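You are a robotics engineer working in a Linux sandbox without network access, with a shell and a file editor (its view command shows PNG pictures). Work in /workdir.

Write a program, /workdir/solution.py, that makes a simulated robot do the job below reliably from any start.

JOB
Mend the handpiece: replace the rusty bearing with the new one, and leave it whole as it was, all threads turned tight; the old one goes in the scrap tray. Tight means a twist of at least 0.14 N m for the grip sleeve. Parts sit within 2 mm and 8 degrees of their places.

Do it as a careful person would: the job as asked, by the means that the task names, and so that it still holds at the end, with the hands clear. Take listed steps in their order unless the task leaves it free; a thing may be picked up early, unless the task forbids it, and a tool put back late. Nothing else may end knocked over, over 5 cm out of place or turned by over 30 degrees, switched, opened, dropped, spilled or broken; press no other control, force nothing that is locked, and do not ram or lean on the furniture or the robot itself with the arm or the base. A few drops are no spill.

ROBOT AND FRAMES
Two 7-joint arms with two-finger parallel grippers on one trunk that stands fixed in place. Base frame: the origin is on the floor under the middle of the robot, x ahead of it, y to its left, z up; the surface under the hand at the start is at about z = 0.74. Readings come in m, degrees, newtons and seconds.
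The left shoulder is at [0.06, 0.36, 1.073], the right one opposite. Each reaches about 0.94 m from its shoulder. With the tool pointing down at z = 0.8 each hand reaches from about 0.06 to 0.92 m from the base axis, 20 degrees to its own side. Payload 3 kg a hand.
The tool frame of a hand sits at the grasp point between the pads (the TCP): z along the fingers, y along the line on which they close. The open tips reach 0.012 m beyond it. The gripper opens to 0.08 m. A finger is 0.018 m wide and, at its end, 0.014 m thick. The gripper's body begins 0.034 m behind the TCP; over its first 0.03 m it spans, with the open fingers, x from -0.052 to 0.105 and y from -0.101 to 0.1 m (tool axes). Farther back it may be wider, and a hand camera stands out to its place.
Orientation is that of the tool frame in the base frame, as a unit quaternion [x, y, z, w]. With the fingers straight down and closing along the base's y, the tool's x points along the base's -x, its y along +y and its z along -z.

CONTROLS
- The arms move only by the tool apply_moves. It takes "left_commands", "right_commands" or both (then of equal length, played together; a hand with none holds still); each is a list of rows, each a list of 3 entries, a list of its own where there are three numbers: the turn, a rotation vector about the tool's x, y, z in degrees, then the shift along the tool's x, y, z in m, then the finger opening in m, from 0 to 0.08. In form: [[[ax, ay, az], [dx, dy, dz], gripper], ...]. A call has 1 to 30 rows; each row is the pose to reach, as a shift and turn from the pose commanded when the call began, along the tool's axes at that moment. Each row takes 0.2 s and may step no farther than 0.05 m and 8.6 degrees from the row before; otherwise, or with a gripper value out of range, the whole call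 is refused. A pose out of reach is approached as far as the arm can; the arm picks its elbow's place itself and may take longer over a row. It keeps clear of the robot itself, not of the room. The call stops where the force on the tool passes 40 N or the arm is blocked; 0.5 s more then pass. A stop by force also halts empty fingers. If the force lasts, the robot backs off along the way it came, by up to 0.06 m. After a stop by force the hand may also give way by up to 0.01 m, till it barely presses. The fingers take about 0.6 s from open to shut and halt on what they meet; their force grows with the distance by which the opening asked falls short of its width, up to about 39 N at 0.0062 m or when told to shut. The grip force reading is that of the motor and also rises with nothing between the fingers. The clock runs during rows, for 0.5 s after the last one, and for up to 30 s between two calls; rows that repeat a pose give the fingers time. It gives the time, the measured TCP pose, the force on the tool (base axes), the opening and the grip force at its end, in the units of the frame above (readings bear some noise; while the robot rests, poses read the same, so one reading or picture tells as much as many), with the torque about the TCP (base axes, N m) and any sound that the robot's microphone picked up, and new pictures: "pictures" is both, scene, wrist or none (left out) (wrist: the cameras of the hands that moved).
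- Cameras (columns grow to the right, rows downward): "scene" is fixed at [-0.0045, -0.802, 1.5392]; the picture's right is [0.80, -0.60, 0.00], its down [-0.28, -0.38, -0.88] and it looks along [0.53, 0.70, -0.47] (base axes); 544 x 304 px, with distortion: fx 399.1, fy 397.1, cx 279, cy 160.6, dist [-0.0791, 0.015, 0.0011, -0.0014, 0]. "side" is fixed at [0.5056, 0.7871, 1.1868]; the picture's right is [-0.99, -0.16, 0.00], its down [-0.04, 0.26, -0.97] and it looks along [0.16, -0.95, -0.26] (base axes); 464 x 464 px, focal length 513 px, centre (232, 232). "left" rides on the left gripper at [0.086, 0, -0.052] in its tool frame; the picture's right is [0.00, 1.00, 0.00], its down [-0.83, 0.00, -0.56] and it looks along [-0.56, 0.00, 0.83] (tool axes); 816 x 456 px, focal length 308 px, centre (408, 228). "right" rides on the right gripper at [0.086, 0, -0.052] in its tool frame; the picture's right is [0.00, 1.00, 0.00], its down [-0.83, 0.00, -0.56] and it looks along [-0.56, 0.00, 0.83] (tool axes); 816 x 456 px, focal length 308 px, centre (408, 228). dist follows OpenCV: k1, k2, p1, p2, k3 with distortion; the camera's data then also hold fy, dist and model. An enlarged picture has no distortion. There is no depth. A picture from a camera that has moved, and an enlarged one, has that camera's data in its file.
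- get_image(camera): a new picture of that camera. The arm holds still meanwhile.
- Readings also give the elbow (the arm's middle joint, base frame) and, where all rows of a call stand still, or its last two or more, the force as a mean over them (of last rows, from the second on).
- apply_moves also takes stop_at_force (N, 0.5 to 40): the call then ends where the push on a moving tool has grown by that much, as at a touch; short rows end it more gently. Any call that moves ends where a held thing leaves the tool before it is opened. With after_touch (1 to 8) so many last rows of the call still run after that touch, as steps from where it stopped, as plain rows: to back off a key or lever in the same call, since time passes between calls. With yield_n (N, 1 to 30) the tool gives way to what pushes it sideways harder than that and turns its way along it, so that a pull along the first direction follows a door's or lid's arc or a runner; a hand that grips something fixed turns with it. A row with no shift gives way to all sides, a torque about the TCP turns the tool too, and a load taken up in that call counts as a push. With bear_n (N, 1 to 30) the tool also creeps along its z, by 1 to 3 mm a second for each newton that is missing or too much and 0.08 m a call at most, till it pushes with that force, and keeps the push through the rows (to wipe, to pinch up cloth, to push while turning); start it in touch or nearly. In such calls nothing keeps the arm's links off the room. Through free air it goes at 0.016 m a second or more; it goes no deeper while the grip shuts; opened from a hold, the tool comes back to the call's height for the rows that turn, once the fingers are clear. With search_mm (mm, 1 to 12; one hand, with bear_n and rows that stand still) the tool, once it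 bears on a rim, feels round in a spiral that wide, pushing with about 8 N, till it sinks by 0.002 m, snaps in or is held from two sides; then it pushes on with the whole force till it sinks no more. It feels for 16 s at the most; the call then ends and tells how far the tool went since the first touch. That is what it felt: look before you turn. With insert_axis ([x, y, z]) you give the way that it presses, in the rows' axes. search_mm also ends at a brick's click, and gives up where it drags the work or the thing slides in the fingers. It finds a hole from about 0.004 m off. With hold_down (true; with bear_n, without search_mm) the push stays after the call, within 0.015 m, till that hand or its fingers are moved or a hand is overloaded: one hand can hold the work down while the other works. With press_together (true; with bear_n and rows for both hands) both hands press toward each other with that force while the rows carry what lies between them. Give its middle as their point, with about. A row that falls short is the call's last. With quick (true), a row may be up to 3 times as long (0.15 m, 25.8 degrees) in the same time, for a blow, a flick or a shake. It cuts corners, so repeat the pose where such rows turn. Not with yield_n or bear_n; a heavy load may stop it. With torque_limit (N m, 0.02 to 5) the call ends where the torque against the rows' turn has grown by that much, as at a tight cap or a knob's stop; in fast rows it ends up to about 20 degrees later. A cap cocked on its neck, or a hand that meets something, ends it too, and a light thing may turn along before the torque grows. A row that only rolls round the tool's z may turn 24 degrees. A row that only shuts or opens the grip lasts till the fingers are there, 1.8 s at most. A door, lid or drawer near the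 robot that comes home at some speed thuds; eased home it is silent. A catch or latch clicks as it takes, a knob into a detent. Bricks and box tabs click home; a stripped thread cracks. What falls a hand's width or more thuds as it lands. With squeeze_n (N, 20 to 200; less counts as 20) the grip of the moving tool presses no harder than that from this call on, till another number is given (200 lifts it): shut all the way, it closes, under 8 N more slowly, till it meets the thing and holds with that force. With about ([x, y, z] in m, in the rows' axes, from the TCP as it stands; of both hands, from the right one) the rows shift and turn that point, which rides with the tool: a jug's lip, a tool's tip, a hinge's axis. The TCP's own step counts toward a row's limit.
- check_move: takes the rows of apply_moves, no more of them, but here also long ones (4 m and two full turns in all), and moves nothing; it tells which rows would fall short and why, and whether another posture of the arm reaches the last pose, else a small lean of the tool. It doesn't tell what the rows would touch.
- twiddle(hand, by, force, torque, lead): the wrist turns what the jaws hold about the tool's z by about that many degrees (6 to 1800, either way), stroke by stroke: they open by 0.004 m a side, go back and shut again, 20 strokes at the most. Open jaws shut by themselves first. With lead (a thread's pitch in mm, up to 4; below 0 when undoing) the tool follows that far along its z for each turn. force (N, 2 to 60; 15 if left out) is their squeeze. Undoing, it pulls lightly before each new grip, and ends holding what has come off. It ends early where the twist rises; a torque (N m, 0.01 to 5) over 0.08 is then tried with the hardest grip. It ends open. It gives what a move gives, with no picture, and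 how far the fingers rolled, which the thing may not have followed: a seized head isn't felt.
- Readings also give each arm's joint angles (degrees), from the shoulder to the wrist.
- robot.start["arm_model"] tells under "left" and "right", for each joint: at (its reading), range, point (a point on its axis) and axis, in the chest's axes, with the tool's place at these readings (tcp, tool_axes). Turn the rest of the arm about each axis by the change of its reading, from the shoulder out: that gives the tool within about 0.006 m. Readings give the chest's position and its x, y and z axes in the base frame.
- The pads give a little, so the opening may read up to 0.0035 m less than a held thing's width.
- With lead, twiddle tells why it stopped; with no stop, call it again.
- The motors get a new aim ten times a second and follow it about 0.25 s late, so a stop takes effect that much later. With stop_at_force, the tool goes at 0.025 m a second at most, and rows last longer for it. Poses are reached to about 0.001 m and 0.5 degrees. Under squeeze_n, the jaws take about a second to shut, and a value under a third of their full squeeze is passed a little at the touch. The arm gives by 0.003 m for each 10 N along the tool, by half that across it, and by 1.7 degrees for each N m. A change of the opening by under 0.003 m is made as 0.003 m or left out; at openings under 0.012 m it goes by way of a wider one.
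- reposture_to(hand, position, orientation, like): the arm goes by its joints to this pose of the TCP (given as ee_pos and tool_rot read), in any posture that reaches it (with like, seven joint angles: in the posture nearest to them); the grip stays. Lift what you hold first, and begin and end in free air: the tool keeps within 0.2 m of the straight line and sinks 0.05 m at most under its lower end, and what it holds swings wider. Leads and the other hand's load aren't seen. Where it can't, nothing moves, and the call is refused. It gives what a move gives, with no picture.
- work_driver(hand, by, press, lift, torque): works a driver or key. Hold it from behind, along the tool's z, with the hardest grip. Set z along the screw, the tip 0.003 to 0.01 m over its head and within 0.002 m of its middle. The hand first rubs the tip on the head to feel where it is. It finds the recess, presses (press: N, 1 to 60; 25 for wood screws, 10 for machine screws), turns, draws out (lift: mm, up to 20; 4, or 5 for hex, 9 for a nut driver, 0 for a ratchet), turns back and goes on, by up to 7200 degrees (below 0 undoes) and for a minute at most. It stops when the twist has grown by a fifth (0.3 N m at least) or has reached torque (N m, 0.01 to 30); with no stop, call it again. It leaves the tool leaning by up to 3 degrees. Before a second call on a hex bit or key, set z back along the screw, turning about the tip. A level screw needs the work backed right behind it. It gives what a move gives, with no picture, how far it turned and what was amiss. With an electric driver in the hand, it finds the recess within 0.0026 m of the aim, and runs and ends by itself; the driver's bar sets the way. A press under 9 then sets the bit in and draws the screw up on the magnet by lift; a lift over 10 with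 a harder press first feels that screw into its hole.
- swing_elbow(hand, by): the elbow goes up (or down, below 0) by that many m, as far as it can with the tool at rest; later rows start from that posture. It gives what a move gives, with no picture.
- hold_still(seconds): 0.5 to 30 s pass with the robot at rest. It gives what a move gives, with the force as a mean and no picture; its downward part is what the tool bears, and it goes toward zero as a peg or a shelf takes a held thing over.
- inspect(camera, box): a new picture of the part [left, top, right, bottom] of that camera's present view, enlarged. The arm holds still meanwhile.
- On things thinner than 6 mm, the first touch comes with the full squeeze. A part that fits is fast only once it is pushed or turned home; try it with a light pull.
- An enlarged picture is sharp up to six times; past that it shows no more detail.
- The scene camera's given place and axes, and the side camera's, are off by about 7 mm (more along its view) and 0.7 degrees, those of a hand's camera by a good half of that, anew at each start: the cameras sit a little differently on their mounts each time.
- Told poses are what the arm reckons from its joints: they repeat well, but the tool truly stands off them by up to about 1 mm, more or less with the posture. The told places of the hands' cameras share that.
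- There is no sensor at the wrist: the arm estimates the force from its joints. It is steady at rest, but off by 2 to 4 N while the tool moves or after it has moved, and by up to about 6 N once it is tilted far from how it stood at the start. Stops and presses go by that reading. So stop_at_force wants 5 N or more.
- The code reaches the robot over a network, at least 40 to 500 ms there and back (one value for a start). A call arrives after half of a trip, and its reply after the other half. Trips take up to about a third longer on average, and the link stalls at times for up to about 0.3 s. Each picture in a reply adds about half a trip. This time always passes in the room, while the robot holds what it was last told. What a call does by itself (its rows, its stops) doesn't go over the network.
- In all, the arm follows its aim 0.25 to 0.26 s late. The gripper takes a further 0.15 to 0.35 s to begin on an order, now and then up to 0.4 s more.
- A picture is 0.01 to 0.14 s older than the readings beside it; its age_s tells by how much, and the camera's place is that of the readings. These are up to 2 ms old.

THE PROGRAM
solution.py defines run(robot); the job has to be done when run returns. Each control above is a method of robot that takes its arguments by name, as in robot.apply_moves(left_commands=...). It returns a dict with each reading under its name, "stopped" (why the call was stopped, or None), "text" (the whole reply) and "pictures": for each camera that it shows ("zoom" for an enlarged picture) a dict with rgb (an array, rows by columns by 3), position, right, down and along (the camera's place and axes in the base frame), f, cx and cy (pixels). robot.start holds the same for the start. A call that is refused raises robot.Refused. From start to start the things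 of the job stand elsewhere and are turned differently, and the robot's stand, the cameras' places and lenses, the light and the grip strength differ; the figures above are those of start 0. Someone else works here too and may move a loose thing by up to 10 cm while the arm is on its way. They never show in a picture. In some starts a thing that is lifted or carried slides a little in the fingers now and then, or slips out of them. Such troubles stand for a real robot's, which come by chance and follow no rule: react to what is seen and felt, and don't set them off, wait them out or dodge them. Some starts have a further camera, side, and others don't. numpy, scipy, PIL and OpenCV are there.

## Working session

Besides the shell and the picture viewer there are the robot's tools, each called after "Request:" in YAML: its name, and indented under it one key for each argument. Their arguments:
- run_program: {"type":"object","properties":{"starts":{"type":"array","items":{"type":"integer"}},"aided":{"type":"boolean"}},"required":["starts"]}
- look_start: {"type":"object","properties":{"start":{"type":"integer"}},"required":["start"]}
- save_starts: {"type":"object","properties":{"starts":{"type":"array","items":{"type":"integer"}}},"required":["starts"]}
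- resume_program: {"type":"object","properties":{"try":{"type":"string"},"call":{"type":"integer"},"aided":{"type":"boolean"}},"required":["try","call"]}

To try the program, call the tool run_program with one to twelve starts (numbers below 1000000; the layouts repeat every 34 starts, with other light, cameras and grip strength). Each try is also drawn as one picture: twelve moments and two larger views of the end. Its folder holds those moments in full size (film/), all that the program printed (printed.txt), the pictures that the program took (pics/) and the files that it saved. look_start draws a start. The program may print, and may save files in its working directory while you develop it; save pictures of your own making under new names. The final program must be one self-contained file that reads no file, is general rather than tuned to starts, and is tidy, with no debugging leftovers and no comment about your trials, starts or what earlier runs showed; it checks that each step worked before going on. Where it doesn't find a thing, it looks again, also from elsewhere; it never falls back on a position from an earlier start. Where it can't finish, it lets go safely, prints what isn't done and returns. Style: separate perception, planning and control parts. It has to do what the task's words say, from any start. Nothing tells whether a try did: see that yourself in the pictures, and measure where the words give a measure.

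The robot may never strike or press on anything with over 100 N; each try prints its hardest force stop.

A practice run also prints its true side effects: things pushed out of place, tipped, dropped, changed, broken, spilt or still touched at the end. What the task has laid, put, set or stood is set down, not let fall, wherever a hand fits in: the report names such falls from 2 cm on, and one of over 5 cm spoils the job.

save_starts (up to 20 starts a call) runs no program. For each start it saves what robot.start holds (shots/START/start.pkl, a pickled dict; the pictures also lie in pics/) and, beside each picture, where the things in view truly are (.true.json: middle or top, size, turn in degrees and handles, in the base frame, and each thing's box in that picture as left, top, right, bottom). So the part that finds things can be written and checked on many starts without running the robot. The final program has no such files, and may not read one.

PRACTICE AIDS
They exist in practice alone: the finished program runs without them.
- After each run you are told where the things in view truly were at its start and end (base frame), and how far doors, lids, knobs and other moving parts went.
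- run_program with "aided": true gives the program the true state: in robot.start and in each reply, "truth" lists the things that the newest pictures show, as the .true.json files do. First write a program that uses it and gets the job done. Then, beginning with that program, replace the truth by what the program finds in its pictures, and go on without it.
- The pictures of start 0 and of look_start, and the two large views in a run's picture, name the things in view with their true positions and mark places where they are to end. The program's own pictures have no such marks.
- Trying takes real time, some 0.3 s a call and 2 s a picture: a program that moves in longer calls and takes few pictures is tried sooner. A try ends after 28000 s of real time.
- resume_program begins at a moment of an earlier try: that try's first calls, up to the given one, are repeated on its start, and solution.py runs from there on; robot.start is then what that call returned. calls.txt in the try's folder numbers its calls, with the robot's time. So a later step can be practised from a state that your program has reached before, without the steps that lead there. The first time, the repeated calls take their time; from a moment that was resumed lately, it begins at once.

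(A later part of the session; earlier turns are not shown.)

```bash
cd /workdir; sed -n 296,328p dev/src/60_job.py; cat dev/src/00_head.py dev/src/10_shapes.py dev/src/15_parts.py
```

```text
        strays = self.glance(grasp.stance.p)
        grasp = (strays and self.choose_grasp(part, [arm], strays)) or grasp
        aside = self.stance_aside(part, grasp.stance) if part is BUR and grasp.pose.is_upright else None
        planes = [self.look_closely(part, lookout) for lookout in (aside, grasp.stance) if lookout]
        if aside:
            self.bench.loose[part] = set_in_planes(self.bench.loose[part], part.waist, planes)
        grasp = grasp.following(self.bench.loose[part])
        if grasp.room(arm.limb, self.bench.around(part)) < LEAST_CLEARANCE / 2:
            grasp = self.choose_grasp(part, [arm]) or grasp
        self.grip(grasp.stance, grasp.opening, grasp.hold)
        del self.bench.loose[part]
        arm.move(arm.stance.raised(0.025), speed=0.005 if part is BUR else 0.01)
        self.check_hold()

    def spot_on_table(self, taker, strays=()):
        """A stance and a spot for setting the held part down where an arm can take it well, or None."""
        arm = self.arm
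        for stance, spot, takes in islice(table_landings(self.bench, arm.limb, taker.limb, arm.hold, self.liked_roll, strays), 80):
            if arm.can_reach(stance) and (taker is not arm or any(map(arm.can_reach, takes))):
                return stance, spot
        return None

    def land(self, stance, spot):
        """Lower the held part onto a spot by feel, let go, and see that it rests there."""
        arm, part = self.arm, self.arm.hold.part
        stance, resting = placing(arm.hold, spot, stance.azimuth, stance.tilt)
        arm.travel(stance.raised(0.004))
        arm.feel_down(stance.raised(-0.0015), 3)
        self.let_go()
        self.bench.loose[part] = resting
        self.look_closely(part, arm.stance)

    def set_down(self, taker):
"""Replace the rusty bearing of a handpiece and leave the handpiece whole.

The file has five parts: geometry and the shapes of the things, perception, planning, control,
and the job itself.  Lengths are in metres and angles in degrees unless a name says otherwise.
"""
from contextlib import suppress
from copy import copy
from dataclasses import dataclass, field, replace
from functools import cached_property
from itertools import islice

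import cv2
import numpy as np
from scipy import ndimage
from scipy.spatial.distance import cdist
from scipy.spatial.transform import Rotation

# ======================================================================================
# Geometry
# ======================================================================================

MM = 0.001
UP = np.array([0.0, 0.0, 1.0])
TABLE_Z = 0.74


def unit(v):
    v = np.asarray(v, float)
    return v / np.maximum(np.linalg.norm(v, axis=-1, keepdims=True), 1e-12)


def norm(v):
    return float(np.linalg.norm(v))


def turned(vector):
    """Rotation matrix of a rotation vector."""
    return Rotation.from_rotvec(vector, degrees=True).as_matrix()


def turn_of(matrix):
    """Rotation vector of a rotation matrix."""
    return Rotation.from_matrix(matrix).as_rotvec(degrees=True)


def angle_between(a, b):
    return float(np.degrees(np.arccos(np.clip(unit(a) @ unit(b), -1, 1))))


def aligning(a, b):
    """The smallest rotation that takes the direction a to the direction b."""
    pivot = np.cross(a, b)
    if norm(pivot) < 1e-9:
        pivot = np.cross(a, [0.3, 0.5, 0.8])
    return turned(unit(pivot) * angle_between(a, b))


def at_height(point, z):
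    return np.array([point[0], point[1], z], float)


def heading(vector):
    return float(np.degrees(np.arctan2(vector[1], vector[0])))


def towards(angle):
    return np.array([np.cos(np.radians(angle)), np.sin(np.radians(angle)), 0.0])


def wrapped(angle):
    return (angle + 180.0) % 360.0 - 180.0


def lattice(*axes):
    """All combinations of the given coordinates, one point a row."""
    return np.stack(np.meshgrid(*axes, indexing='ij'), -1).reshape(-1, len(axes)).astype(float)


def span(reach, step):
    """Values from -reach to reach, zero among them."""
    count = int(round(reach / step))
    return np.arange(-count, count + 1) * step


@dataclass(frozen=True)
class Pose:
    p: np.ndarray
    R: np.ndarray = field(default_factory=lambda: np.eye(3))

    @property
    def axis(self):
        return self.R[:, 2]

    @property
    def is_upright(self):
        return self.axis[2] > 0.7

    def place(self, points):
        return np.asarray(points, float) @ self.R.T + self.p

    def local(self, points):
        return (np.asarray(points, float) - self.p) @ self.R

    def inverse(self):
        return Pose(-self.p @ self.R, self.R.T)

    def __matmul__(self, other):
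        return Pose(self.place(other.p), self.R @ other.R)

    def shifted(self, vector):
        return Pose(self.p + vector, self.R)

    def raised(self, height):
        return self.shifted(height * UP)

    def at_height(self, z):
        return Pose(at_height(self.p, z), self.R)

    def swung(self, rotation, pivot):
        return Pose(pivot + rotation @ (self.p - pivot), rotation @ self.R)


# ======================================================================================
# Shapes
# ======================================================================================

class Shape:
    """Something whose edges can be looked for in a picture."""
    spins = [0]         # turns about its z axis that look different
    spin_sd = 0.0
    size_sd = 0.015
    black = False


class TurnedShape(Shape):
    """A body of revolution about its z axis, with its foot at the origin.

    All lists hold (radius, height) in mm: `outside` runs up the outside, `bore` down the
    inside, and `rings` are further circles that show as edges.  `slopes` are the angles by
    which its axis may point down when it lies on a level surface.
    """
    CELL = 0.1 * MM

    def __init__(self, outside, bore, rings, slopes=(0,), black=False):
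        self.slopes, self.black = slopes, black
        self.outside = np.array(outside, float) * MM
        self.rings = np.array(rings, float).reshape(-1, 2) * MM
        self.radius, self.length = self.outside.max(0)
        self.middle = UP * self.length / 2
        self.spacing = float(np.clip(self.radius / 9, 0.45 * MM, 1.2 * MM))
        section = np.vstack([self.outside, np.array(bore, float) * MM])
        section[section[:, 0] == 0, 0] = -MM
        solid = np.zeros((int(self.length / self.CELL) + 6, int(self.radius / self.CELL) + 6), np.uint8)
        cv2.fillPoly(solid, [np.rint(section / self.CELL).astype(np.int32) + (0, 2)], 1)
        self.solid = cv2.erode(solid, np.ones((5, 5), np.uint8)) > 0

    def contains(self, points):
        column = (np.hypot(points[..., 0], points[..., 1]) / self.CELL + 0.5).astype(int)
        row = (points[..., 2] / self.CELL + 2.5).astype(int)
        return self.solid[row.clip(0, self.solid.shape[0] - 1), column.clip(0, self.solid.shape[1] - 1)]

    def lowest(self, pose):
        """The height of its lowest point in a pose."""
        radii, heights = self.outside.T
        return pose.p[2] + (heights * pose.axis[2] - radii * norm(pose.axis[:2])).min()

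    def resting(self, pose, z):
        """A pose, raised or lowered till the shape rests on a surface at a height."""
        return pose.raised(z - self.lowest(pose))

    def lying(self, place, angle, slope):
        """Its pose when it lies over a point of a surface, with its top toward a heading."""
        rotation = turned(angle * UP) @ turned([0, 90 + slope, 0])
        return self.resting(Pose(place - rotation @ self.middle, rotation), place[2])

    def arc(self, radius, height, start, end):
        count = int(round(abs(end - start) * radius / self.spacing))
        angles = start + (np.arange(count) + 0.5) / max(count, 1) * (end - start)
        cos, sin = np.cos(angles), np.sin(angles)
        return np.column_stack([radius * cos, radius * sin, height + 0 * cos]), np.column_stack([-sin, cos, 0 * cos])

    def silhouette(self, eye):
        """Lines along the flanks where they turn away from the eye, joined by arcs."""
        bearing, distance = np.arctan2(eye[1], eye[0]), max(np.hypot(eye[0], eye[1]), 1e-6)
        corners = np.vstack([[0, self.outside[0, 1]], self.outside, [0, self.length]])
        pieces, previous = [], None
        for (r0, h0), (r1, h1) in zip(corners, corners[1:]):
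            cosine = (r0 + (r1 - r0) / max(h1 - h0, 1e-9) * (eye[2] - h0)) / distance
            half = np.arccos(np.clip(cosine, -1, 1))
            for sign in (-1, 1):
                if previous is not None:
                    pieces.append(self.arc(r0, h0, bearing + sign * previous, bearing + sign * half))
                if abs(cosine) < 0.99:
                    outward = towards(np.degrees(bearing + sign * half))
                    pieces.append(straight(r0 * outward + h0 * UP, r1 * outward + h1 * UP, 1.3 * self.spacing))
            previous = half
        return pieces

    def outline(self, eye):
        """Points and tangents of the edges that can be seen from a place."""
        pieces = self.silhouette(eye) + [self.arc(radius, height, 0, 2 * np.pi) for radius, height in self.rings
                                         if abs(unit(eye - height * UP)[2]) > 0.25]
        points, tangents = (np.vstack(column) for column in zip(*pieces))
        depths = np.arange(0.6 * MM, min(self.length + 2 * self.radius, 0.04), 0.7 * MM)
        hidden = self.contains(points[:, None] + depths[:, None] * unit(eye - points)[:, None]).any(1)
        return points[~hidden], tangents[~hidden]


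class CoilShape(Shape):
    """A spring about its z axis, with its foot at the origin and some of each end wound flat.  Sizes in mm."""
    spins, spin_sd, black = range(0, 360, 30), 20.0, True

    def __init__(self, radius, length, wire, turns, flat):
        self.radius, self.length, self.wire = radius * MM, length * MM, wire * MM / 2
        self.middle = UP * self.length / 2
        wound = np.linspace(0, turns, 200)
        heights = np.interp(wound, [flat, turns - flat], [1.4 * self.wire, self.length - 1.4 * self.wire])
        self.line = np.array([(self.radius - self.wire) * towards(360 * turn) for turn in wound]) + np.outer(heights, UP)

    def outline(self, eye):
        """Points and tangents of the edges that stand against the background."""
        tangents = unit(np.gradient(self.line, axis=0))
        aside = self.wire * unit(np.cross(tangents, eye - self.line))
        points = np.vstack([self.line + aside, self.line - aside])
        offsets = self.line - points[:, None]
        along = np.einsum('ijk,ik->ij', offsets, unit(eye - points))
        hidden = ((abs(along) > 2 * self.wire) & ((offsets ** 2).sum(2) - along ** 2 < 1.4 * self.wire ** 2)).any(1)
        return points[~hidden], np.vstack([tangents, tangents])[~hidden]


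class WireShape(Shape):
    """A shape given by pieces of edge that are always in sight."""
    size_sd = 0.0

    def __init__(self, pieces):
        self.points, self.tangents = (np.vstack(column) for column in zip(*pieces))
        self.middle = self.points.mean(0)

    def outline(self, eye):
        return self.points, self.tangents


def straight(start, end, spacing):
    """Points and tangents along a straight edge."""
    count = int(round(norm(end - start) / spacing))
    shares = (np.arange(count)[:, None] + 0.5) / max(count, 1)
    return start + shares * (end - start), np.tile(unit(end - start), (count, 1))


# Edges of one fingertip in the tool frame (mm), with y counted from the face of its pad.
FINGER_EDGES = np.array([
    [(9.09, 9.52, -5.0), (9.09, 9.48, 9.0)], [(9.09, 14.46, -5.0), (9.09, 14.24, 9.0)],
    [(-6.5, 8.0, -6.18), (9.0, 8.03, -6.18)], [(-6.76, 0.8, -6.5), (-7.16, 8.0, -6.5)],
    [(8.75, 1.0, -5.36), (8.75, 8.3, -5.39)], [(8.75, 1.0, 9.67), (8.75, 14.0, 9.95)]]) * MM
FINGER_BLOCKS = [lattice((-9.3, 9.3), (-0.4, 15), (-6.5, 10)) * MM,
                 np.vstack([lattice((-10, 10), (8, 17), [-6]), lattice((-10, 10), (19, 28), [-30])]) * MM]
CAMERA_MOUNT = Pose(np.array([86.6, 0, -52.4]) * MM,
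                    Rotation.from_matrix([[0, -0.8263, -0.5633], [1, 0, 0], [0, -0.5633, 0.8263]]).as_matrix())


def on_both_fingers(points, opening):
    return [(points + (0, opening / 2, 0)) * (1, side, 1) for side in (1, -1)]


def finger_shape(opening):
    return WireShape([straight(*edge, 0.7 * MM) for edges in on_both_fingers(FINGER_EDGES, opening) for edge in edges])


# Length, width and height of the larger things.
PLATE_SIZE = (0.110, 0.085, 0.005)
CLAMP_SIZE = (0.056, 0.056, 0.046)
CLAMP_SCREW = lattice([-0.033, 0.033], span(0.018, 0.006), [0.032])      # where its head may stand out
BLOCK_SIZE = (0.060, 0.034, 0.020)
TRAY_SIZE = (0.100, 0.080, 0.022)
CARD_SIZE = (0.420, 0.193, 0.265)


def bearing_shape(radius, height, seal_outer, seal_inner):
    edge = radius - 0.27
    return TurnedShape([(edge, 0), (radius, 0.27), (radius, height - 0.27), (edge, height)],
                       [(3.2, height), (3.2, 0)], [(ring, height) for ring in (edge, seal_outer, seal_inner, 3.2)])


def bur_shape(shank_from):
    """The bur, leaving out the end of the shank that is sunk in something."""
    head = [(2.1, 33.9), (3, 35.3), (3, 43.3), (2.48, 45.5), (1.64, 47.5), (0.86, 48.8)]
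    return TurnedShape([(1.17, shank_from), (1.17, 33.8)] + head, [(0, 48.8), (0, shank_from)], [(1.17, 30.4)], [-3])


SPARE_OPENING = 0.011


@dataclass(frozen=True, eq=False)
class Part:
    name: str
    shape: TurnedShape
    seat: float                 # height of its foot in the whole handpiece
    mouth: float                # height of its foot when it first meets the handpiece on the way on
    grip: float                 # height of the TCP over its foot when it is taken standing
    waist: float                # distance from its foot to where it is taken lying
    righting: float             # the most that it may lean when let go, and still come to stand
    reversible: bool = False    # both of its ends are alike
    sure: float = 0.42          # the support from which a fit of its shape is believed

    @property
    def width(self):
        return 2 * self.shape.radius

    @property
    def opening(self):
        return self.width + SPARE_OPENING


SPINDLE_TOP = 0.882
BARE_HANDPIECE = ((0.0135, 0.826), (0.003, SPINDLE_TOP))      # radius and top of its body and of its spindle
CONE_TOP = 0.890
HANDPIECE_TOP = 0.917
LOWEST_TCP_OVER_SPINDLE = 0.8485
HOLE_DEPTH = 0.015
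TRAY_FLOOR = 0.744
CARD_LEAN = 30.0

BUR = Part('bur', bur_shape(0), seat=0.868, mouth=CONE_TOP, grip=0.0425, waist=0.0393, righting=-np.inf)
CONE = Part('nose cone',
            TurnedShape([(11.5, 0), (11.5, 10.9), (4.6, 26.4), (3.8, 27)], [(1.9, 27), (1.9, 22), (4, 20), (9, 6), (9, 0)],
                        [(1.9, 27), (9, 0), (11.5, 0)], slopes=(0, 22)),
            seat=0.863, mouth=0.869, grip=0.014, waist=0.0065, righting=42, sure=0.6)
SLEEVE = Part('grip sleeve',
              TurnedShape([(13.5, 0), (13.5, 23.2), (11.46, 48), (8.96, 48), (8.96, 54)],
                          [(7.85, 54), (7.85, 40), (11, 10), (11, 0)],
                          [(11.46, 48), (8.96, 48), (8.96, 54), (7.85, 54), (11, 0), (13.5, 0)], slopes=[4]),
              seat=0.815, mouth=0.833, grip=0.0355, waist=0.018, righting=25)
FRONT_BEARING = Part('front bearing', bearing_shape(7.5, 6.05, 6.13, 4.77),
                     seat=0.855, mouth=SPINDLE_TOP, grip=0.013, waist=0.003, righting=55, reversible=True)
SPRING = Part('spring',
              TurnedShape([(5.2, 0.2), (5.75, 0.45), (5.95, 1), (5.95, 9), (5.75, 9.55), (5.2, 9.8)],
                          [(0, 9.8), (0, 0.2)], [], black=True),
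              seat=0.845, mouth=SPINDLE_TOP, grip=0.0135, waist=0.005, righting=38, reversible=True)
SPACER = Part('spacer',
              TurnedShape([(5.7, 0), (6, 0.3), (6, 11.7), (5.7, 12)], [(3.27, 12), (3.27, 0)],
                          [(3.27, 12), (5.7, 12), (6, 11.7)]),
              seat=0.833, mouth=SPINDLE_TOP, grip=0.0165, waist=0.006, righting=36, reversible=True)
RUSTY_BEARING = Part('rusty bearing', bearing_shape(8.5, 7, 7.1, 4.72),
                     seat=0.826, mouth=SPINDLE_TOP, grip=0.0135, waist=0.0035, righting=55, reversible=True)
NEW_BEARING = replace(RUSTY_BEARING, name='new bearing')
BEARINGS = (FRONT_BEARING, RUSTY_BEARING, NEW_BEARING)
STACK = (RUSTY_BEARING, SPACER, SPRING, FRONT_BEARING, SLEEVE, CONE, BUR)       # in the order in which they go on

HELD_SPRING = CoilShape(5.95, 10, 1.47, 4, 0.6)      # light only shows between its coils when it is held up
SUNK_BUR = bur_shape(23)
BUR_BAND = 0.0307 * UP                              # the green mark on the bur's shank
SEAL_POINTS = np.array([0.0059 * towards(angle) for angle in range(0, 360, 20)])
HOLE_PLACES = lattice([-0.018, 0, 0.018], [0], [BLOCK_SIZE[2]])
HOLES = WireShape([(place + points, tangents) for place in HOLE_PLACES
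                   for points, tangents in [SUNK_BUR.arc(1.75 * MM, 0, 0, 2 * np.pi)]])
```

```bash
cd /workdir; cat dev/src/20_fit.py dev/src/25_table.py dev/src/28_locate.py
```

```text
# ======================================================================================
# Perception: fitting shapes to the edges in a picture
# ======================================================================================

class View:
    """A picture, the pose of its camera, and the outlines of what stands in front of the scene."""

    def __init__(self, picture, mount_error=Pose(np.zeros(3))):
        self.rgb = np.asarray(picture['rgb'], np.float32)
        axes = np.column_stack([picture['right'], picture['down'], picture['along']])
        self.told = Pose(np.asarray(picture['position'], float), Rotation.from_matrix(axes).as_matrix())
        self.camera = self.told @ mount_error
        self.tool = self.told @ CAMERA_MOUNT.inverse()
        self.table_tint = np.zeros(3)
        self.f = float(picture['f'])
        self.centre = np.array([picture['cx'], picture['cy']], float) - 0.5
        self.blind = np.zeros(self.rgb.shape[:2], np.uint8)

    def project(self, points):
        local = self.camera.local(points)
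        return self.centre + self.f * local[..., :2] / np.maximum(local[..., 2:], 1e-3)

    def on_level(self, pixels, z):
        """Where the rays through the pixels meet a horizontal plane."""
        slopes = (np.asarray(pixels, float) - self.centre) / self.f
        rays = np.concatenate([slopes, np.ones_like(slopes[..., :1])], -1) @ self.camera.R.T
        return self.camera.p + rays * (z - self.camera.p[2]) / np.minimum(rays[..., 2:], -1e-3)

    def pixels_per_metre(self, point):
        return self.f / max(self.camera.local(point)[2], 0.02)

    def cover(self, corners):
        """Mark the outline of a convex body as hiding what lies behind it."""
        hull = cv2.convexHull(np.clip(self.project(corners), -9999, 9999).astype(np.int32))
        cv2.fillConvexPoly(self.blind, hull, 1)

    def ignoring(self, bodies):
        view = copy(self)
        view.blind = self.blind.copy()
        for corners in bodies:
            view.cover(corners)
        return view

    def shows(self, pixels, border=3):
        height, width = self.blind.shape
        u, v = np.moveaxis(np.rint(pixels).astype(int), -1, 0)
        inside = (u >= border) & (u < width - border) & (v >= border) & (v < height - border)
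        return inside & (self.blind[v.clip(0, height - 1), u.clip(0, width - 1)] == 0)

    def silhouettes(self, point):
        """A coarser view that only tells black things from the rest, with the gleams on them wiped out."""
        per_mm = self.pixels_per_metre(point) * MM
        scale = min(1.0, 5 / per_mm)
        matt = cv2.morphologyEx(self.smooth.max(2), cv2.MORPH_OPEN, disc(0.3 * per_mm))
        shade = np.interp(matt / np.exp(self.table_tint[2]), [0.35, 0.7], [0, 30]).astype(np.float32)
        view = copy(self)
        view.rgb = cv2.resize(np.dstack([shade] * 3), None, fx=scale, fy=scale, interpolation=cv2.INTER_AREA)
        view.blind = cv2.resize(self.blind, None, fx=scale, fy=scale, interpolation=cv2.INTER_NEAREST)
        view.f, view.centre = self.f * scale, (self.centre + 0.5) * scale - 0.5
        for name in ('smooth', 'edges'):
            vars(view).pop(name, None)
        return view

    @cached_property
    def smooth(self):
        return cv2.GaussianBlur(self.rgb, (0, 0), 0.8)

    def colours(self, points):
        pixels = self.project(points)
        return sample(self.smooth, pixels[self.shows(pixels)][None])[0] if self.shows(pixels).any() else np.zeros((0, 3))

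    @cached_property
    def edges(self):
        """Edge strength and doubled edge angle as a vector field, and the grain of the picture."""
        image = cv2.GaussianBlur(self.rgb, (0, 0), 1.3)
        gu, gv = (cv2.Sobel(image, cv2.CV_32F, *order, scale=1 / 8) for order in ((1, 0), (0, 1)))
        vectors = np.dstack([(gu * gu - gv * gv).sum(2), 2 * (gu * gv).sum(2)])
        power = np.linalg.norm(vectors, axis=2)
        strength = np.sqrt(power)
        grain = max(float(np.percentile(strength, 40)), 0.25)
        ridge = np.clip(strength - cv2.GaussianBlur(strength, (0, 0), 2.5) * 0.8, 0, None)
        vectors *= (ridge / (ridge + 2.5 * grain) / (power + 1e-6) * (self.blind == 0))[..., None]
        return vectors.astype(np.float32), grain


def disc(radius):
    size = 2 * max(1, int(round(radius))) + 1
    return cv2.getStructuringElement(cv2.MORPH_ELLIPSE, (size, size))


def sample(image, pixels):
    """Interpolated values of an image at a two-dimensional array of pixels."""
    return cv2.remap(image, np.asarray(pixels, np.float32), None, cv2.INTER_LINEAR, borderMode=cv2.BORDER_CONSTANT)


def projected_outline(shape, pose, view):
    """Points on the visible edges of a shape, their pixels, and the edge normals in the picture."""
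    points, tangents = shape.outline(pose.local(view.camera.p))
    points, tangents = pose.place(points), tangents @ pose.R.T
    pixels = view.project(points)
    along = unit(view.project(points + 1e-4 * tangents) - pixels)
    return points, pixels, np.column_stack([-along[:, 1], along[:, 0]])


def search_shape(shape, view, pose, offsets, step, keep=3):
    """The shifts of a pose, out of a lattice of the given step, where its edges match best, with their scores."""
    points, _, normals = projected_outline(shape, pose, view)
    thinned = slice(None, None, max(1, len(points) // 140))
    points, normals = points[thinned], normals[thinned]
    wanted = np.column_stack([normals[:, 0] ** 2 - normals[:, 1] ** 2, 2 * normals[:, 0] * normals[:, 1]])
    blur = max(0.45 * step * view.pixels_per_metre(pose.p), 0.6)
    vectors = cv2.GaussianBlur(view.edges[0], (0, 0), blur)
    scores = np.concatenate([(sample(vectors, view.project(points + chunk[:, None])) * wanted).sum(2).mean(1)
                             for chunk in np.array_split(offsets, 1 + len(offsets) // 4000)])
    best = []
    while len(best) < keep and np.isfinite(scores.max()):
        offset = offsets[scores.argmax()]
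        best.append((scores.max(), pose.shifted(offset)))
        scores[np.linalg.norm(offsets - offset, axis=1) < 3.1 * step] = -np.inf
    return best


def match_edges(view, pixels, normals, reach):
    """For each point: how far along its normal the likeliest edge lies, and how distinct it is."""
    steps = span(reach + 1.5, 0.5)
    lines = pixels[:, None] + steps[:, None] * normals[:, None]
    along = np.column_stack([normals[:, 1], -normals[:, 0]])[:, None]
    profile = sum(sample(view.smooth, lines + shift * along) for shift in (-1.5, 0, 1.5)) / 3
    slope = np.linalg.norm(profile[:, 3:] - profile[:, :-3], axis=2) / 1.5
    steps = (steps[3:] + steps[:-3]) / 2
    peaks = (slope[:, 1:-1] > slope[:, :-2]) & (slope[:, 1:-1] >= slope[:, 2:])
    distinct = np.clip(slope[:, 1:-1] - 1.5 * view.edges[1], 0, None)
    distinct = distinct / (distinct + 3 * view.edges[1]) * peaks
    best = (distinct * np.exp(-0.5 * (steps[1:-1] / (0.8 * reach)) ** 2)).argmax(1)
    rows = np.arange(len(pixels))
    before, peak, after = (slope[rows, best + k] for k in range(3))
    fraction = np.clip(0.5 * (before - after) / np.minimum(before - 2 * peak + after, -1e-6), -0.5, 0.5)
    return steps[best + 1] + 0.5 * fraction, distinct[rows, best]


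@dataclass
class Fit:
    pose: Pose
    support: float      # share of the shape's visible edges that the pictures bear out
    seen: float         # share of the shape's edges that lie in the pictures


def refine_shape(shape, views, pose, shift_sd, turn_sd, basis=np.eye(3), reach=6.0):
    """Slide a shape onto the edges.  The spreads, along the basis, say how freely it may move.

    The shape may also spin about its axis, and seem a little larger or smaller than it is.
    """
    spread = np.maximum([*shift_sd, *np.radians([*turn_sd, shape.spin_sd]), shape.size_sd], 1e-7)
    moved, support, seen = np.zeros(8), 0.0, 0.0
    for radius in [max(reach * share, 1.5) for share in (1, 0.8, 0.6, 0.45, 0.3, 0.3, 0.25)]:
        pivot, pivots = pose.place(shape.middle), np.vstack([basis.T, pose.axis])
        slopes, gaps, weights, total = [], [], [], 0
        for view in views:
            points, pixels, normals = projected_outline(shape, pose, view)
            total += len(points)
            shown = view.shows(pixels)
            if not shown.any():
                continue
            points, pixels, normals = points[shown], pixels[shown], normals[shown]
            gap, weight = match_edges(view, pixels, normals, radius)
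            motions = [*basis.T, *(np.cross(axis, points - pivot) for axis in pivots), points - pivot]
            slopes.append(np.column_stack([((view.project(points + 1e-5 * motion) - pixels) * normals).sum(1) / 1e-5
                                           for motion in motions]))
            gaps.append(gap)
            weights.append(weight)
        if sum(map(len, gaps)) < 12:
            return Fit(pose, 0.0, 0.0)
        slope, gap, weight = np.vstack(slopes) * spread, np.concatenate(gaps), np.concatenate(weights)
        step = np.zeros(8)
        for _ in range(4):
            trust = 0.25 * weight / (1 + ((gap - slope @ step) / (0.4 * radius)) ** 2) ** 2
            step = np.linalg.solve(slope.T @ (slope * trust[:, None]) + np.eye(8), slope.T @ (trust * gap) - moved)
        moved[:7] += step[:7]
        support = float(np.mean(np.minimum(1.6 * weight, 1) * np.exp(-0.5 * (gap - slope @ step) ** 2)))
        seen = len(gap) / total
        step = step * spread
        pose = pose.swung(turned(np.degrees(step[3:7] @ pivots)), pivot).shifted(basis @ step[:3])
    return Fit(pose, support, seen)


def locate_shape(shape, view, guesses, offsets, step, shift_sd, turn_sd=(0, 0, 0), basis=np.eye(3), keep=5):
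    """Search round each guess, refine the best matches, and return the best fit."""
    if shape.black:
        view = view.silhouettes(guesses[0].p)
    spun = [Pose(guess.p, guess.R @ turned(spin * UP)) for guess in guesses for spin in shape.spins]
    matches = sorted((match for pose in spun for match in search_shape(shape, view, pose, offsets, step)),
                     key=lambda match: -match[0])
    reach = float(np.clip(1.2 * step * view.pixels_per_metre(guesses[0].p), 3, 14))
    fits = [refine_shape(shape, [view], pose, shift_sd, turn_sd, basis, reach) for _, pose in matches[:max(keep, len(shape.spins))]]
    return max(fits, key=lambda fit: fit.support * min(1.0, 0.5 + fit.seen))


# ======================================================================================
# Perception: telling the things on the table by their colours
# ======================================================================================

def tint_of(rgb):
    """Logarithms of red over green, of blue over green, and of green."""
    red, green, blue = np.moveaxis(np.log(rgb + 6.0), -1, 0)
    return np.stack([red - green, blue - green, green], -1)


def table_tint(view):
    """The tint of the table, which fills most of the space before the robot."""
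    colours = view.colours(lattice(np.arange(0.5, 0.86, 0.01), span(0.35, 0.01), [TABLE_Z]))
    return np.median(tint_of(colours if len(colours) else view.rgb.reshape(-1, 3)), 0)


# The tests take tints from which the table's tint has been subtracted.
def is_table(red, blue, light):
    return (abs(red) < 0.07) & (blue > -0.2) & (blue < 0.09) & (light > -0.9)


def is_blue(red, blue, light):
    return (blue > 0.14) & (blue - red > 0.15)


def is_red(red, blue, light):
    return (red > 0.5) & (blue > -0.1)


def is_wood(red, blue, light):
    return (red > 0.13) & (blue < -0.13) & (light > -0.9)


def is_green(red, blue, light):
    return (red < -0.35) & (blue < -0.15)


def is_paper(red, blue, light):
    return (red > 0.09) & (blue > -0.08) & (light > -0.3)


@dataclass
class Patch:
    """The rectangle round a connected area; its long side lies along the x axis of its pose."""
    pose: Pose
    length: float
    width: float
    table_around: float


class TopView:
    """Pictures laid onto a horizontal plane, one layer for each."""

    def __init__(self, views, centre, reach, cell, z=TABLE_Z):
        steps = span(reach, cell)
        self.cell = cell
        self.points = (at_height(centre, z) + lattice(steps, steps, [0])).reshape(len(steps), len(steps), 3)
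        pixels = [view.project(self.points) for view in views]
        self.shown = np.array([view.shows(where) for view, where in zip(views, pixels)])
        self.tints = np.array([tint_of(sample(view.smooth, where)) - view.table_tint
                               for view, where in zip(views, pixels)])
        self.table = self.anywhere(is_table)

    def anywhere(self, test):
        return (test(*np.moveaxis(self.tints, -1, 0)) & self.shown).any(0)

    def disc(self, radius):
        return disc(radius / self.cell)

    def patches(self, mask, gap):
        """The connected areas of a mask, with narrow gaps bridged."""
        labels, count = ndimage.label(cv2.morphologyEx(mask.astype(np.uint8), cv2.MORPH_CLOSE, self.disc(gap)))
        patches = []
        for label in np.nonzero(np.bincount(labels.ravel())[1:] >= 4)[0] + 1:
            area = labels == label
            centre, sides, angle = cv2.minAreaRect((self.points[area][:, :2] / MM).astype(np.float32))
            inner, outer = (cv2.dilate(area.astype(np.uint8), self.disc(radius)) for radius in (0.006, 0.016))
            ring = (outer > inner) & self.shown.any(0)
            pose = Pose(at_height(np.array(centre) * MM, TABLE_Z), turned(UP * (angle + 90 * (sides[1] > sides[0]))))
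            patches.append(Patch(pose, max(sides) * MM + self.cell, min(sides) * MM + self.cell,
                                 float(self.table[ring].mean()) if ring.any() else 0.0))
        return patches


def find_rectangle(views, centre, reach, test, size):
    """Pose of the flat-topped thing of a given colour and size that stands on the table, or None."""
    length, width, height = size
    top = TopView(views, centre, reach, 2 * MM, TABLE_Z + 0.8 * height)
    rated = [(abs(np.log(patch.length / length)) + abs(np.log(patch.width / width)) + 1 - patch.table_around, patch)
             for patch in top.patches(top.anywhere(test) & ~top.table, 3 * MM) if patch.table_around > 0.35]
    misfit, patch = min(rated, key=lambda pair: pair[0], default=(np.inf, None))
    return patch.pose if misfit < 1.1 else None


def find_card(views, centre):
    """Pose of the front edge of the card's foot, with x pointing into the card, or None."""
    top = TopView(views, centre, 0.5, 4 * MM)
    paper = (top.anywhere(is_paper) & ~top.table).astype(np.float32)
    table = top.table.astype(np.float32)
    half = CARD_SIZE[0] / 2
    behind = lattice([0.004, 0.008], span(half - 0.005, 0.012), [0])
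    before = np.vstack([lattice([-0.004, -0.008], span(half - 0.005, 0.012), [0]),
                        lattice([0.002], [-half - 0.02, -half - 0.012, half + 0.012, half + 0.02] * 5, [0])])
    border = (cv2.dilate(table, top.disc(top.cell)) * paper > 0) & (np.linalg.norm(top.points - centre, axis=2) < 0.35)
    feet = top.points[border]
    best, pose = 0.62, None
    for angle in np.arange(0, 360, 1.5):
        rotation = turned(UP * angle)
        facing = feet[(feet - centre) @ rotation[:, 0] > 0.05]
        if len(facing):
            scores = np.prod([sample(layer, (facing[:, None] + probes @ rotation.T - top.points[0, 0])[..., 1::-1]
                                     / top.cell).mean(1) for layer, probes in ((paper, behind), (table, before))], 0)
            if scores.max() > best:
                best, pose = scores.max(), Pose(facing[scores.argmax()], rotation)
    return pose


def sharp_patches(view, centre, reach):
    """The small things with sharp edges that a picture shows on the bare table."""
    top = TopView([view], centre, reach, 1.5 * MM, TABLE_Z + 0.003)
    in_the_open = cv2.erode(top.shown[0].astype(np.uint8), top.disc(0.004)) > 0
    edges = (cv2.morphologyEx(top.tints[0], cv2.MORPH_GRADIENT, top.disc(top.cell)) > (0.15, 0.2, 0.35)).any(2)
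    near_edges = cv2.dilate((edges & in_the_open).astype(np.uint8), top.disc(0.003)) > 0
    return [patch for patch in top.patches(near_edges & in_the_open & ~top.table, 3 * MM)
            if patch.width > 0.004 and 0.008 < patch.length < 0.15 and patch.table_around > 0.6]


def find_strays(views, known_bodies, centre, reach):
    """Patches on the table that belong to none of the known things, the nearest first."""
    patches = [patch for view in views for patch in sharp_patches(view.ignoring(known_bodies), centre, reach)]
    strays = []
    for patch in sorted(patches, key=lambda patch: norm(patch.pose.p - centre)):
        if all(norm(patch.pose.p - other.pose.p) > 0.012 for other in strays):
            strays.append(patch)
    return strays


# ======================================================================================
# Perception: finding the parts
# ======================================================================================

def measure_mount(picture, opening):
    """How a hand's camera sits off its told place, judged by the fingers, and how well they were seen."""
    view = View(picture)
    offsets = lattice(span(0.008, 0.0007), span(0.008, 0.0007), span(0.012, 0.001)) @ view.told.R.T
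    fit = locate_shape(finger_shape(opening), view, [view.tool], offsets, 0.0007, [0.003] * 3, [0.2] * 3)
    return CAMERA_MOUNT.inverse() @ fit.pose.inverse() @ view.told, fit.support


def locate_resting(part, view, guess, reach):
    """A part that rests as a guessed pose has it, within some reach of that place."""
    shape, guesses, turn_sd = part.shape, [guess], [0, 0, 0]
    if not guess.is_upright:
        turn_sd = [3, 3, 5]
    elif part is BUR:
        shape, turn_sd = SUNK_BUR, [3, 3, 0]
        guesses = [Pose(guess.p, turned(lean)) for lean in lattice(span(3, 3), span(3, 3), [0])]
    step = max(0.4 * MM, reach / 30)
    offsets = lattice(span(reach, step), span(reach, step), [0])
    return locate_shape(shape, view, guesses, offsets, step, [0.003, 0.003, 0.0002], turn_sd)


def sight_plane(pose, tool):
    """Normal of the plane through a hand's camera and a part's axis.  One picture tells no more of the part's lean."""
    return unit(np.cross(pose.axis, pose.p - (tool @ CAMERA_MOUNT).p))


def set_in_planes(pose, pivot, normals):
    """A pose, swung about a point on its axis till the axis lies in two planes."""
    axis = np.cross(*normals)
    return pose.swung(aligning(pose.axis, axis * np.sign(axis @ pose.axis)), pose.place(pivot * UP))


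def locate_lying_bur(view, place, reach):
    """The bur is too thin to be searched for by its edges alone, so its green band is found first."""
    top = TopView([view], place, reach + 0.012, 0.4 * MM, place[2] + BUR.shape.radius)
    green = top.points[top.anywhere(is_green)]
    if len(green) < 8:
        return Fit(Pose(place), 0.0, 0.0)
    poses = [BUR.shape.lying(place, angle, *BUR.shape.slopes) for angle in range(0, 360, 3)]
    guesses = [pose.shifted(np.median(green, 0) - pose.place(BUR_BAND)) for pose in poses]
    offsets = lattice(span(0.001, 0.0005), span(0.001, 0.0005), [0])
    return locate_shape(BUR.shape, view, guesses, offsets, 0.0005, [0.001, 0.001, 0.0003], [3, 3, 3], keep=8)


def locate_in_any_pose(part, view, place, reach):
    """A part that lies or stands near a point of a surface."""
    if part is BUR:
        return locate_lying_bur(view, place, reach)
    shape, step = part.shape, reach / 20
    angles = np.linspace(0, 360, max(18, int(shape.length / 0.0008)), endpoint=False)
    guesses = [shape.lying(place, angle, slope) for angle in angles for slope in shape.slopes]
    offsets = lattice(span(reach, step), span(reach, step), [0])
    lying = locate_shape(shape, view, guesses, offsets, step, [0.003, 0.003, 0.0003], [3, 3, 6], keep=10)
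    return max(lying, locate_resting(part, view, Pose(place), reach), key=lambda fit: fit.support)


def stands_out(shape, view, pose):
    """The share of a shape's area whose colour is not found round it."""
    body = np.zeros_like(view.blind)
    circles = [view.project(pose.place([radius * towards(angle) + height * UP for angle in range(0, 360, 20)]))
               for radius, height in shape.outside]
    for pair in zip(circles, circles[1:]):
        cv2.fillConvexPoly(body, cv2.convexHull(np.vstack(pair).astype(np.int32)), 1)
    gap = cv2.distanceTransform(1 - body, cv2.DIST_L2, 3) / view.pixels_per_metre(pose.p)
    own, around = (view.smooth[area & (view.blind == 0)] for area in (body > 0, (gap > 0.0015) & (gap < 0.005)))
    if min(len(own), len(around)) < 20:
        return 0.0
    own, around = (tint_of(colours[::1 + len(colours) // 500]) / (0.06, 0.06, 0.2) for colours in (own, around))
    return float(np.mean((cdist(own, around, 'chebyshev') < 1).mean(1) < 0.04))


def resembles(part, view, pose):
    """Whether the colours at a pose suit a part.  The new bearing differs from the rusty one in its blue seal."""
    if stands_out(part.shape, view, pose) < 0.4:
        return False
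    if part.shape is not NEW_BEARING.shape:
        return True
    face = part.shape.length * UP * (pose.local(view.camera.p)[2] > 0)
    tints = tint_of(view.colours(pose.place(SEAL_POINTS + face))) - view.table_tint
    return (is_blue(*tints.T).sum() > len(tints) / 3) == (part is NEW_BEARING)


def locate_on_axis(part, view, axis, lowest, highest):
    """A part that sits on the spindle with its foot between two heights."""
    offsets = lattice(span(0.0004, 0.0004), span(0.0004, 0.0004), np.arange(0, highest - lowest, 0.0004))
    return locate_shape(SUNK_BUR if part is BUR else part.shape, view, [Pose(at_height(axis, lowest))], offsets, 0.0004,
                        [0.0001, 0.0001, 0.003], [2, 2, 0])


@dataclass(frozen=True)
class Hold:
    """How a part sits in the fingers: its foot in the tool frame, and the hand's tilt that sets it upright."""
    part: Part
    foot: np.ndarray
    tilt: float
    askew: bool = False     # it was not taken square to its axis, so it is only good for laying down again

    @staticmethod
    def of(part, tool, pose):
        held = tool.inverse() @ pose
        tilt = float(np.degrees(np.arctan2(held.axis[0], -held.axis[2])))
        if part.reversible and abs(tilt) > 90:
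            return Hold(part, held.place(part.shape.length * UP), wrapped(tilt + 180))
        return Hold(part, held.p, tilt)

    @property
    def pose(self):
        return Pose(self.foot, turned([0, -self.tilt, 0]) @ np.diag([1.0, -1, -1]))

    @property
    def is_sound(self):
        """Whether the part can be fitted to the handpiece with this hold."""
        if self.askew:
            return False
        if self.part is BUR:
            return -65 < self.tilt < 50
        return abs(self.tilt) < 17 and -self.foot @ self.pose.axis < self.part.grip + 0.003


def locate_in_fingers(view, expected, freely=False):
    """Fit a held part, which may have shifted a little or, `freely`, a lot.  Returns the hold and its support."""
    part, tool = expected.part, view.tool
    shape, pose = HELD_SPRING if part is SPRING else part.shape, tool @ expected.pose
    frame = np.column_stack([np.cross(tool.R[:, 1], pose.axis), tool.R[:, 1], pose.axis])
    fine = span(0.0004, 0.0004)
    if freely:
        pad = tool.place([0, 0, 0.006])
        guesses = [pose.swung(turned(tool.R[:, 1] * turn), pad) for turn in span(48, 4 if part in (BUR, SLEEVE) else 8)]
        offsets = lattice(span(0.004, 0.0005), [0], np.arange(-0.006 - 0.45 * shape.length, 0.005, 0.0005)) @ frame.T
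        fit = locate_shape(shape, view, guesses, offsets, 0.0005, [0.001, 0.0003, 0.001], [0.5, 3, 0], frame, 12)
    else:
        offsets = lattice([0], fine, span(0.0016, 0.0004)) @ frame.T
        fit = locate_shape(shape, view, [pose], offsets, 0.0004, [0.0002, 0.0003, 0.001], [0.5, 0.7, 0], frame)
    return Hold.of(part, tool, fit.pose), fit.support


def locate_holes(view, block):
    """Pose of the block, made exact by the rims of its holes."""
    guesses = [block.swung(turned(UP * turn), block.p) for turn in (-6, -3, 0, 3, 6)]
    offsets = lattice(span(0.007, 0.0005), span(0.007, 0.0005), [0])
    return locate_shape(HOLES, view, guesses, offsets, 0.0005, [0.002, 0.002, 0], [0, 0, 3])
```

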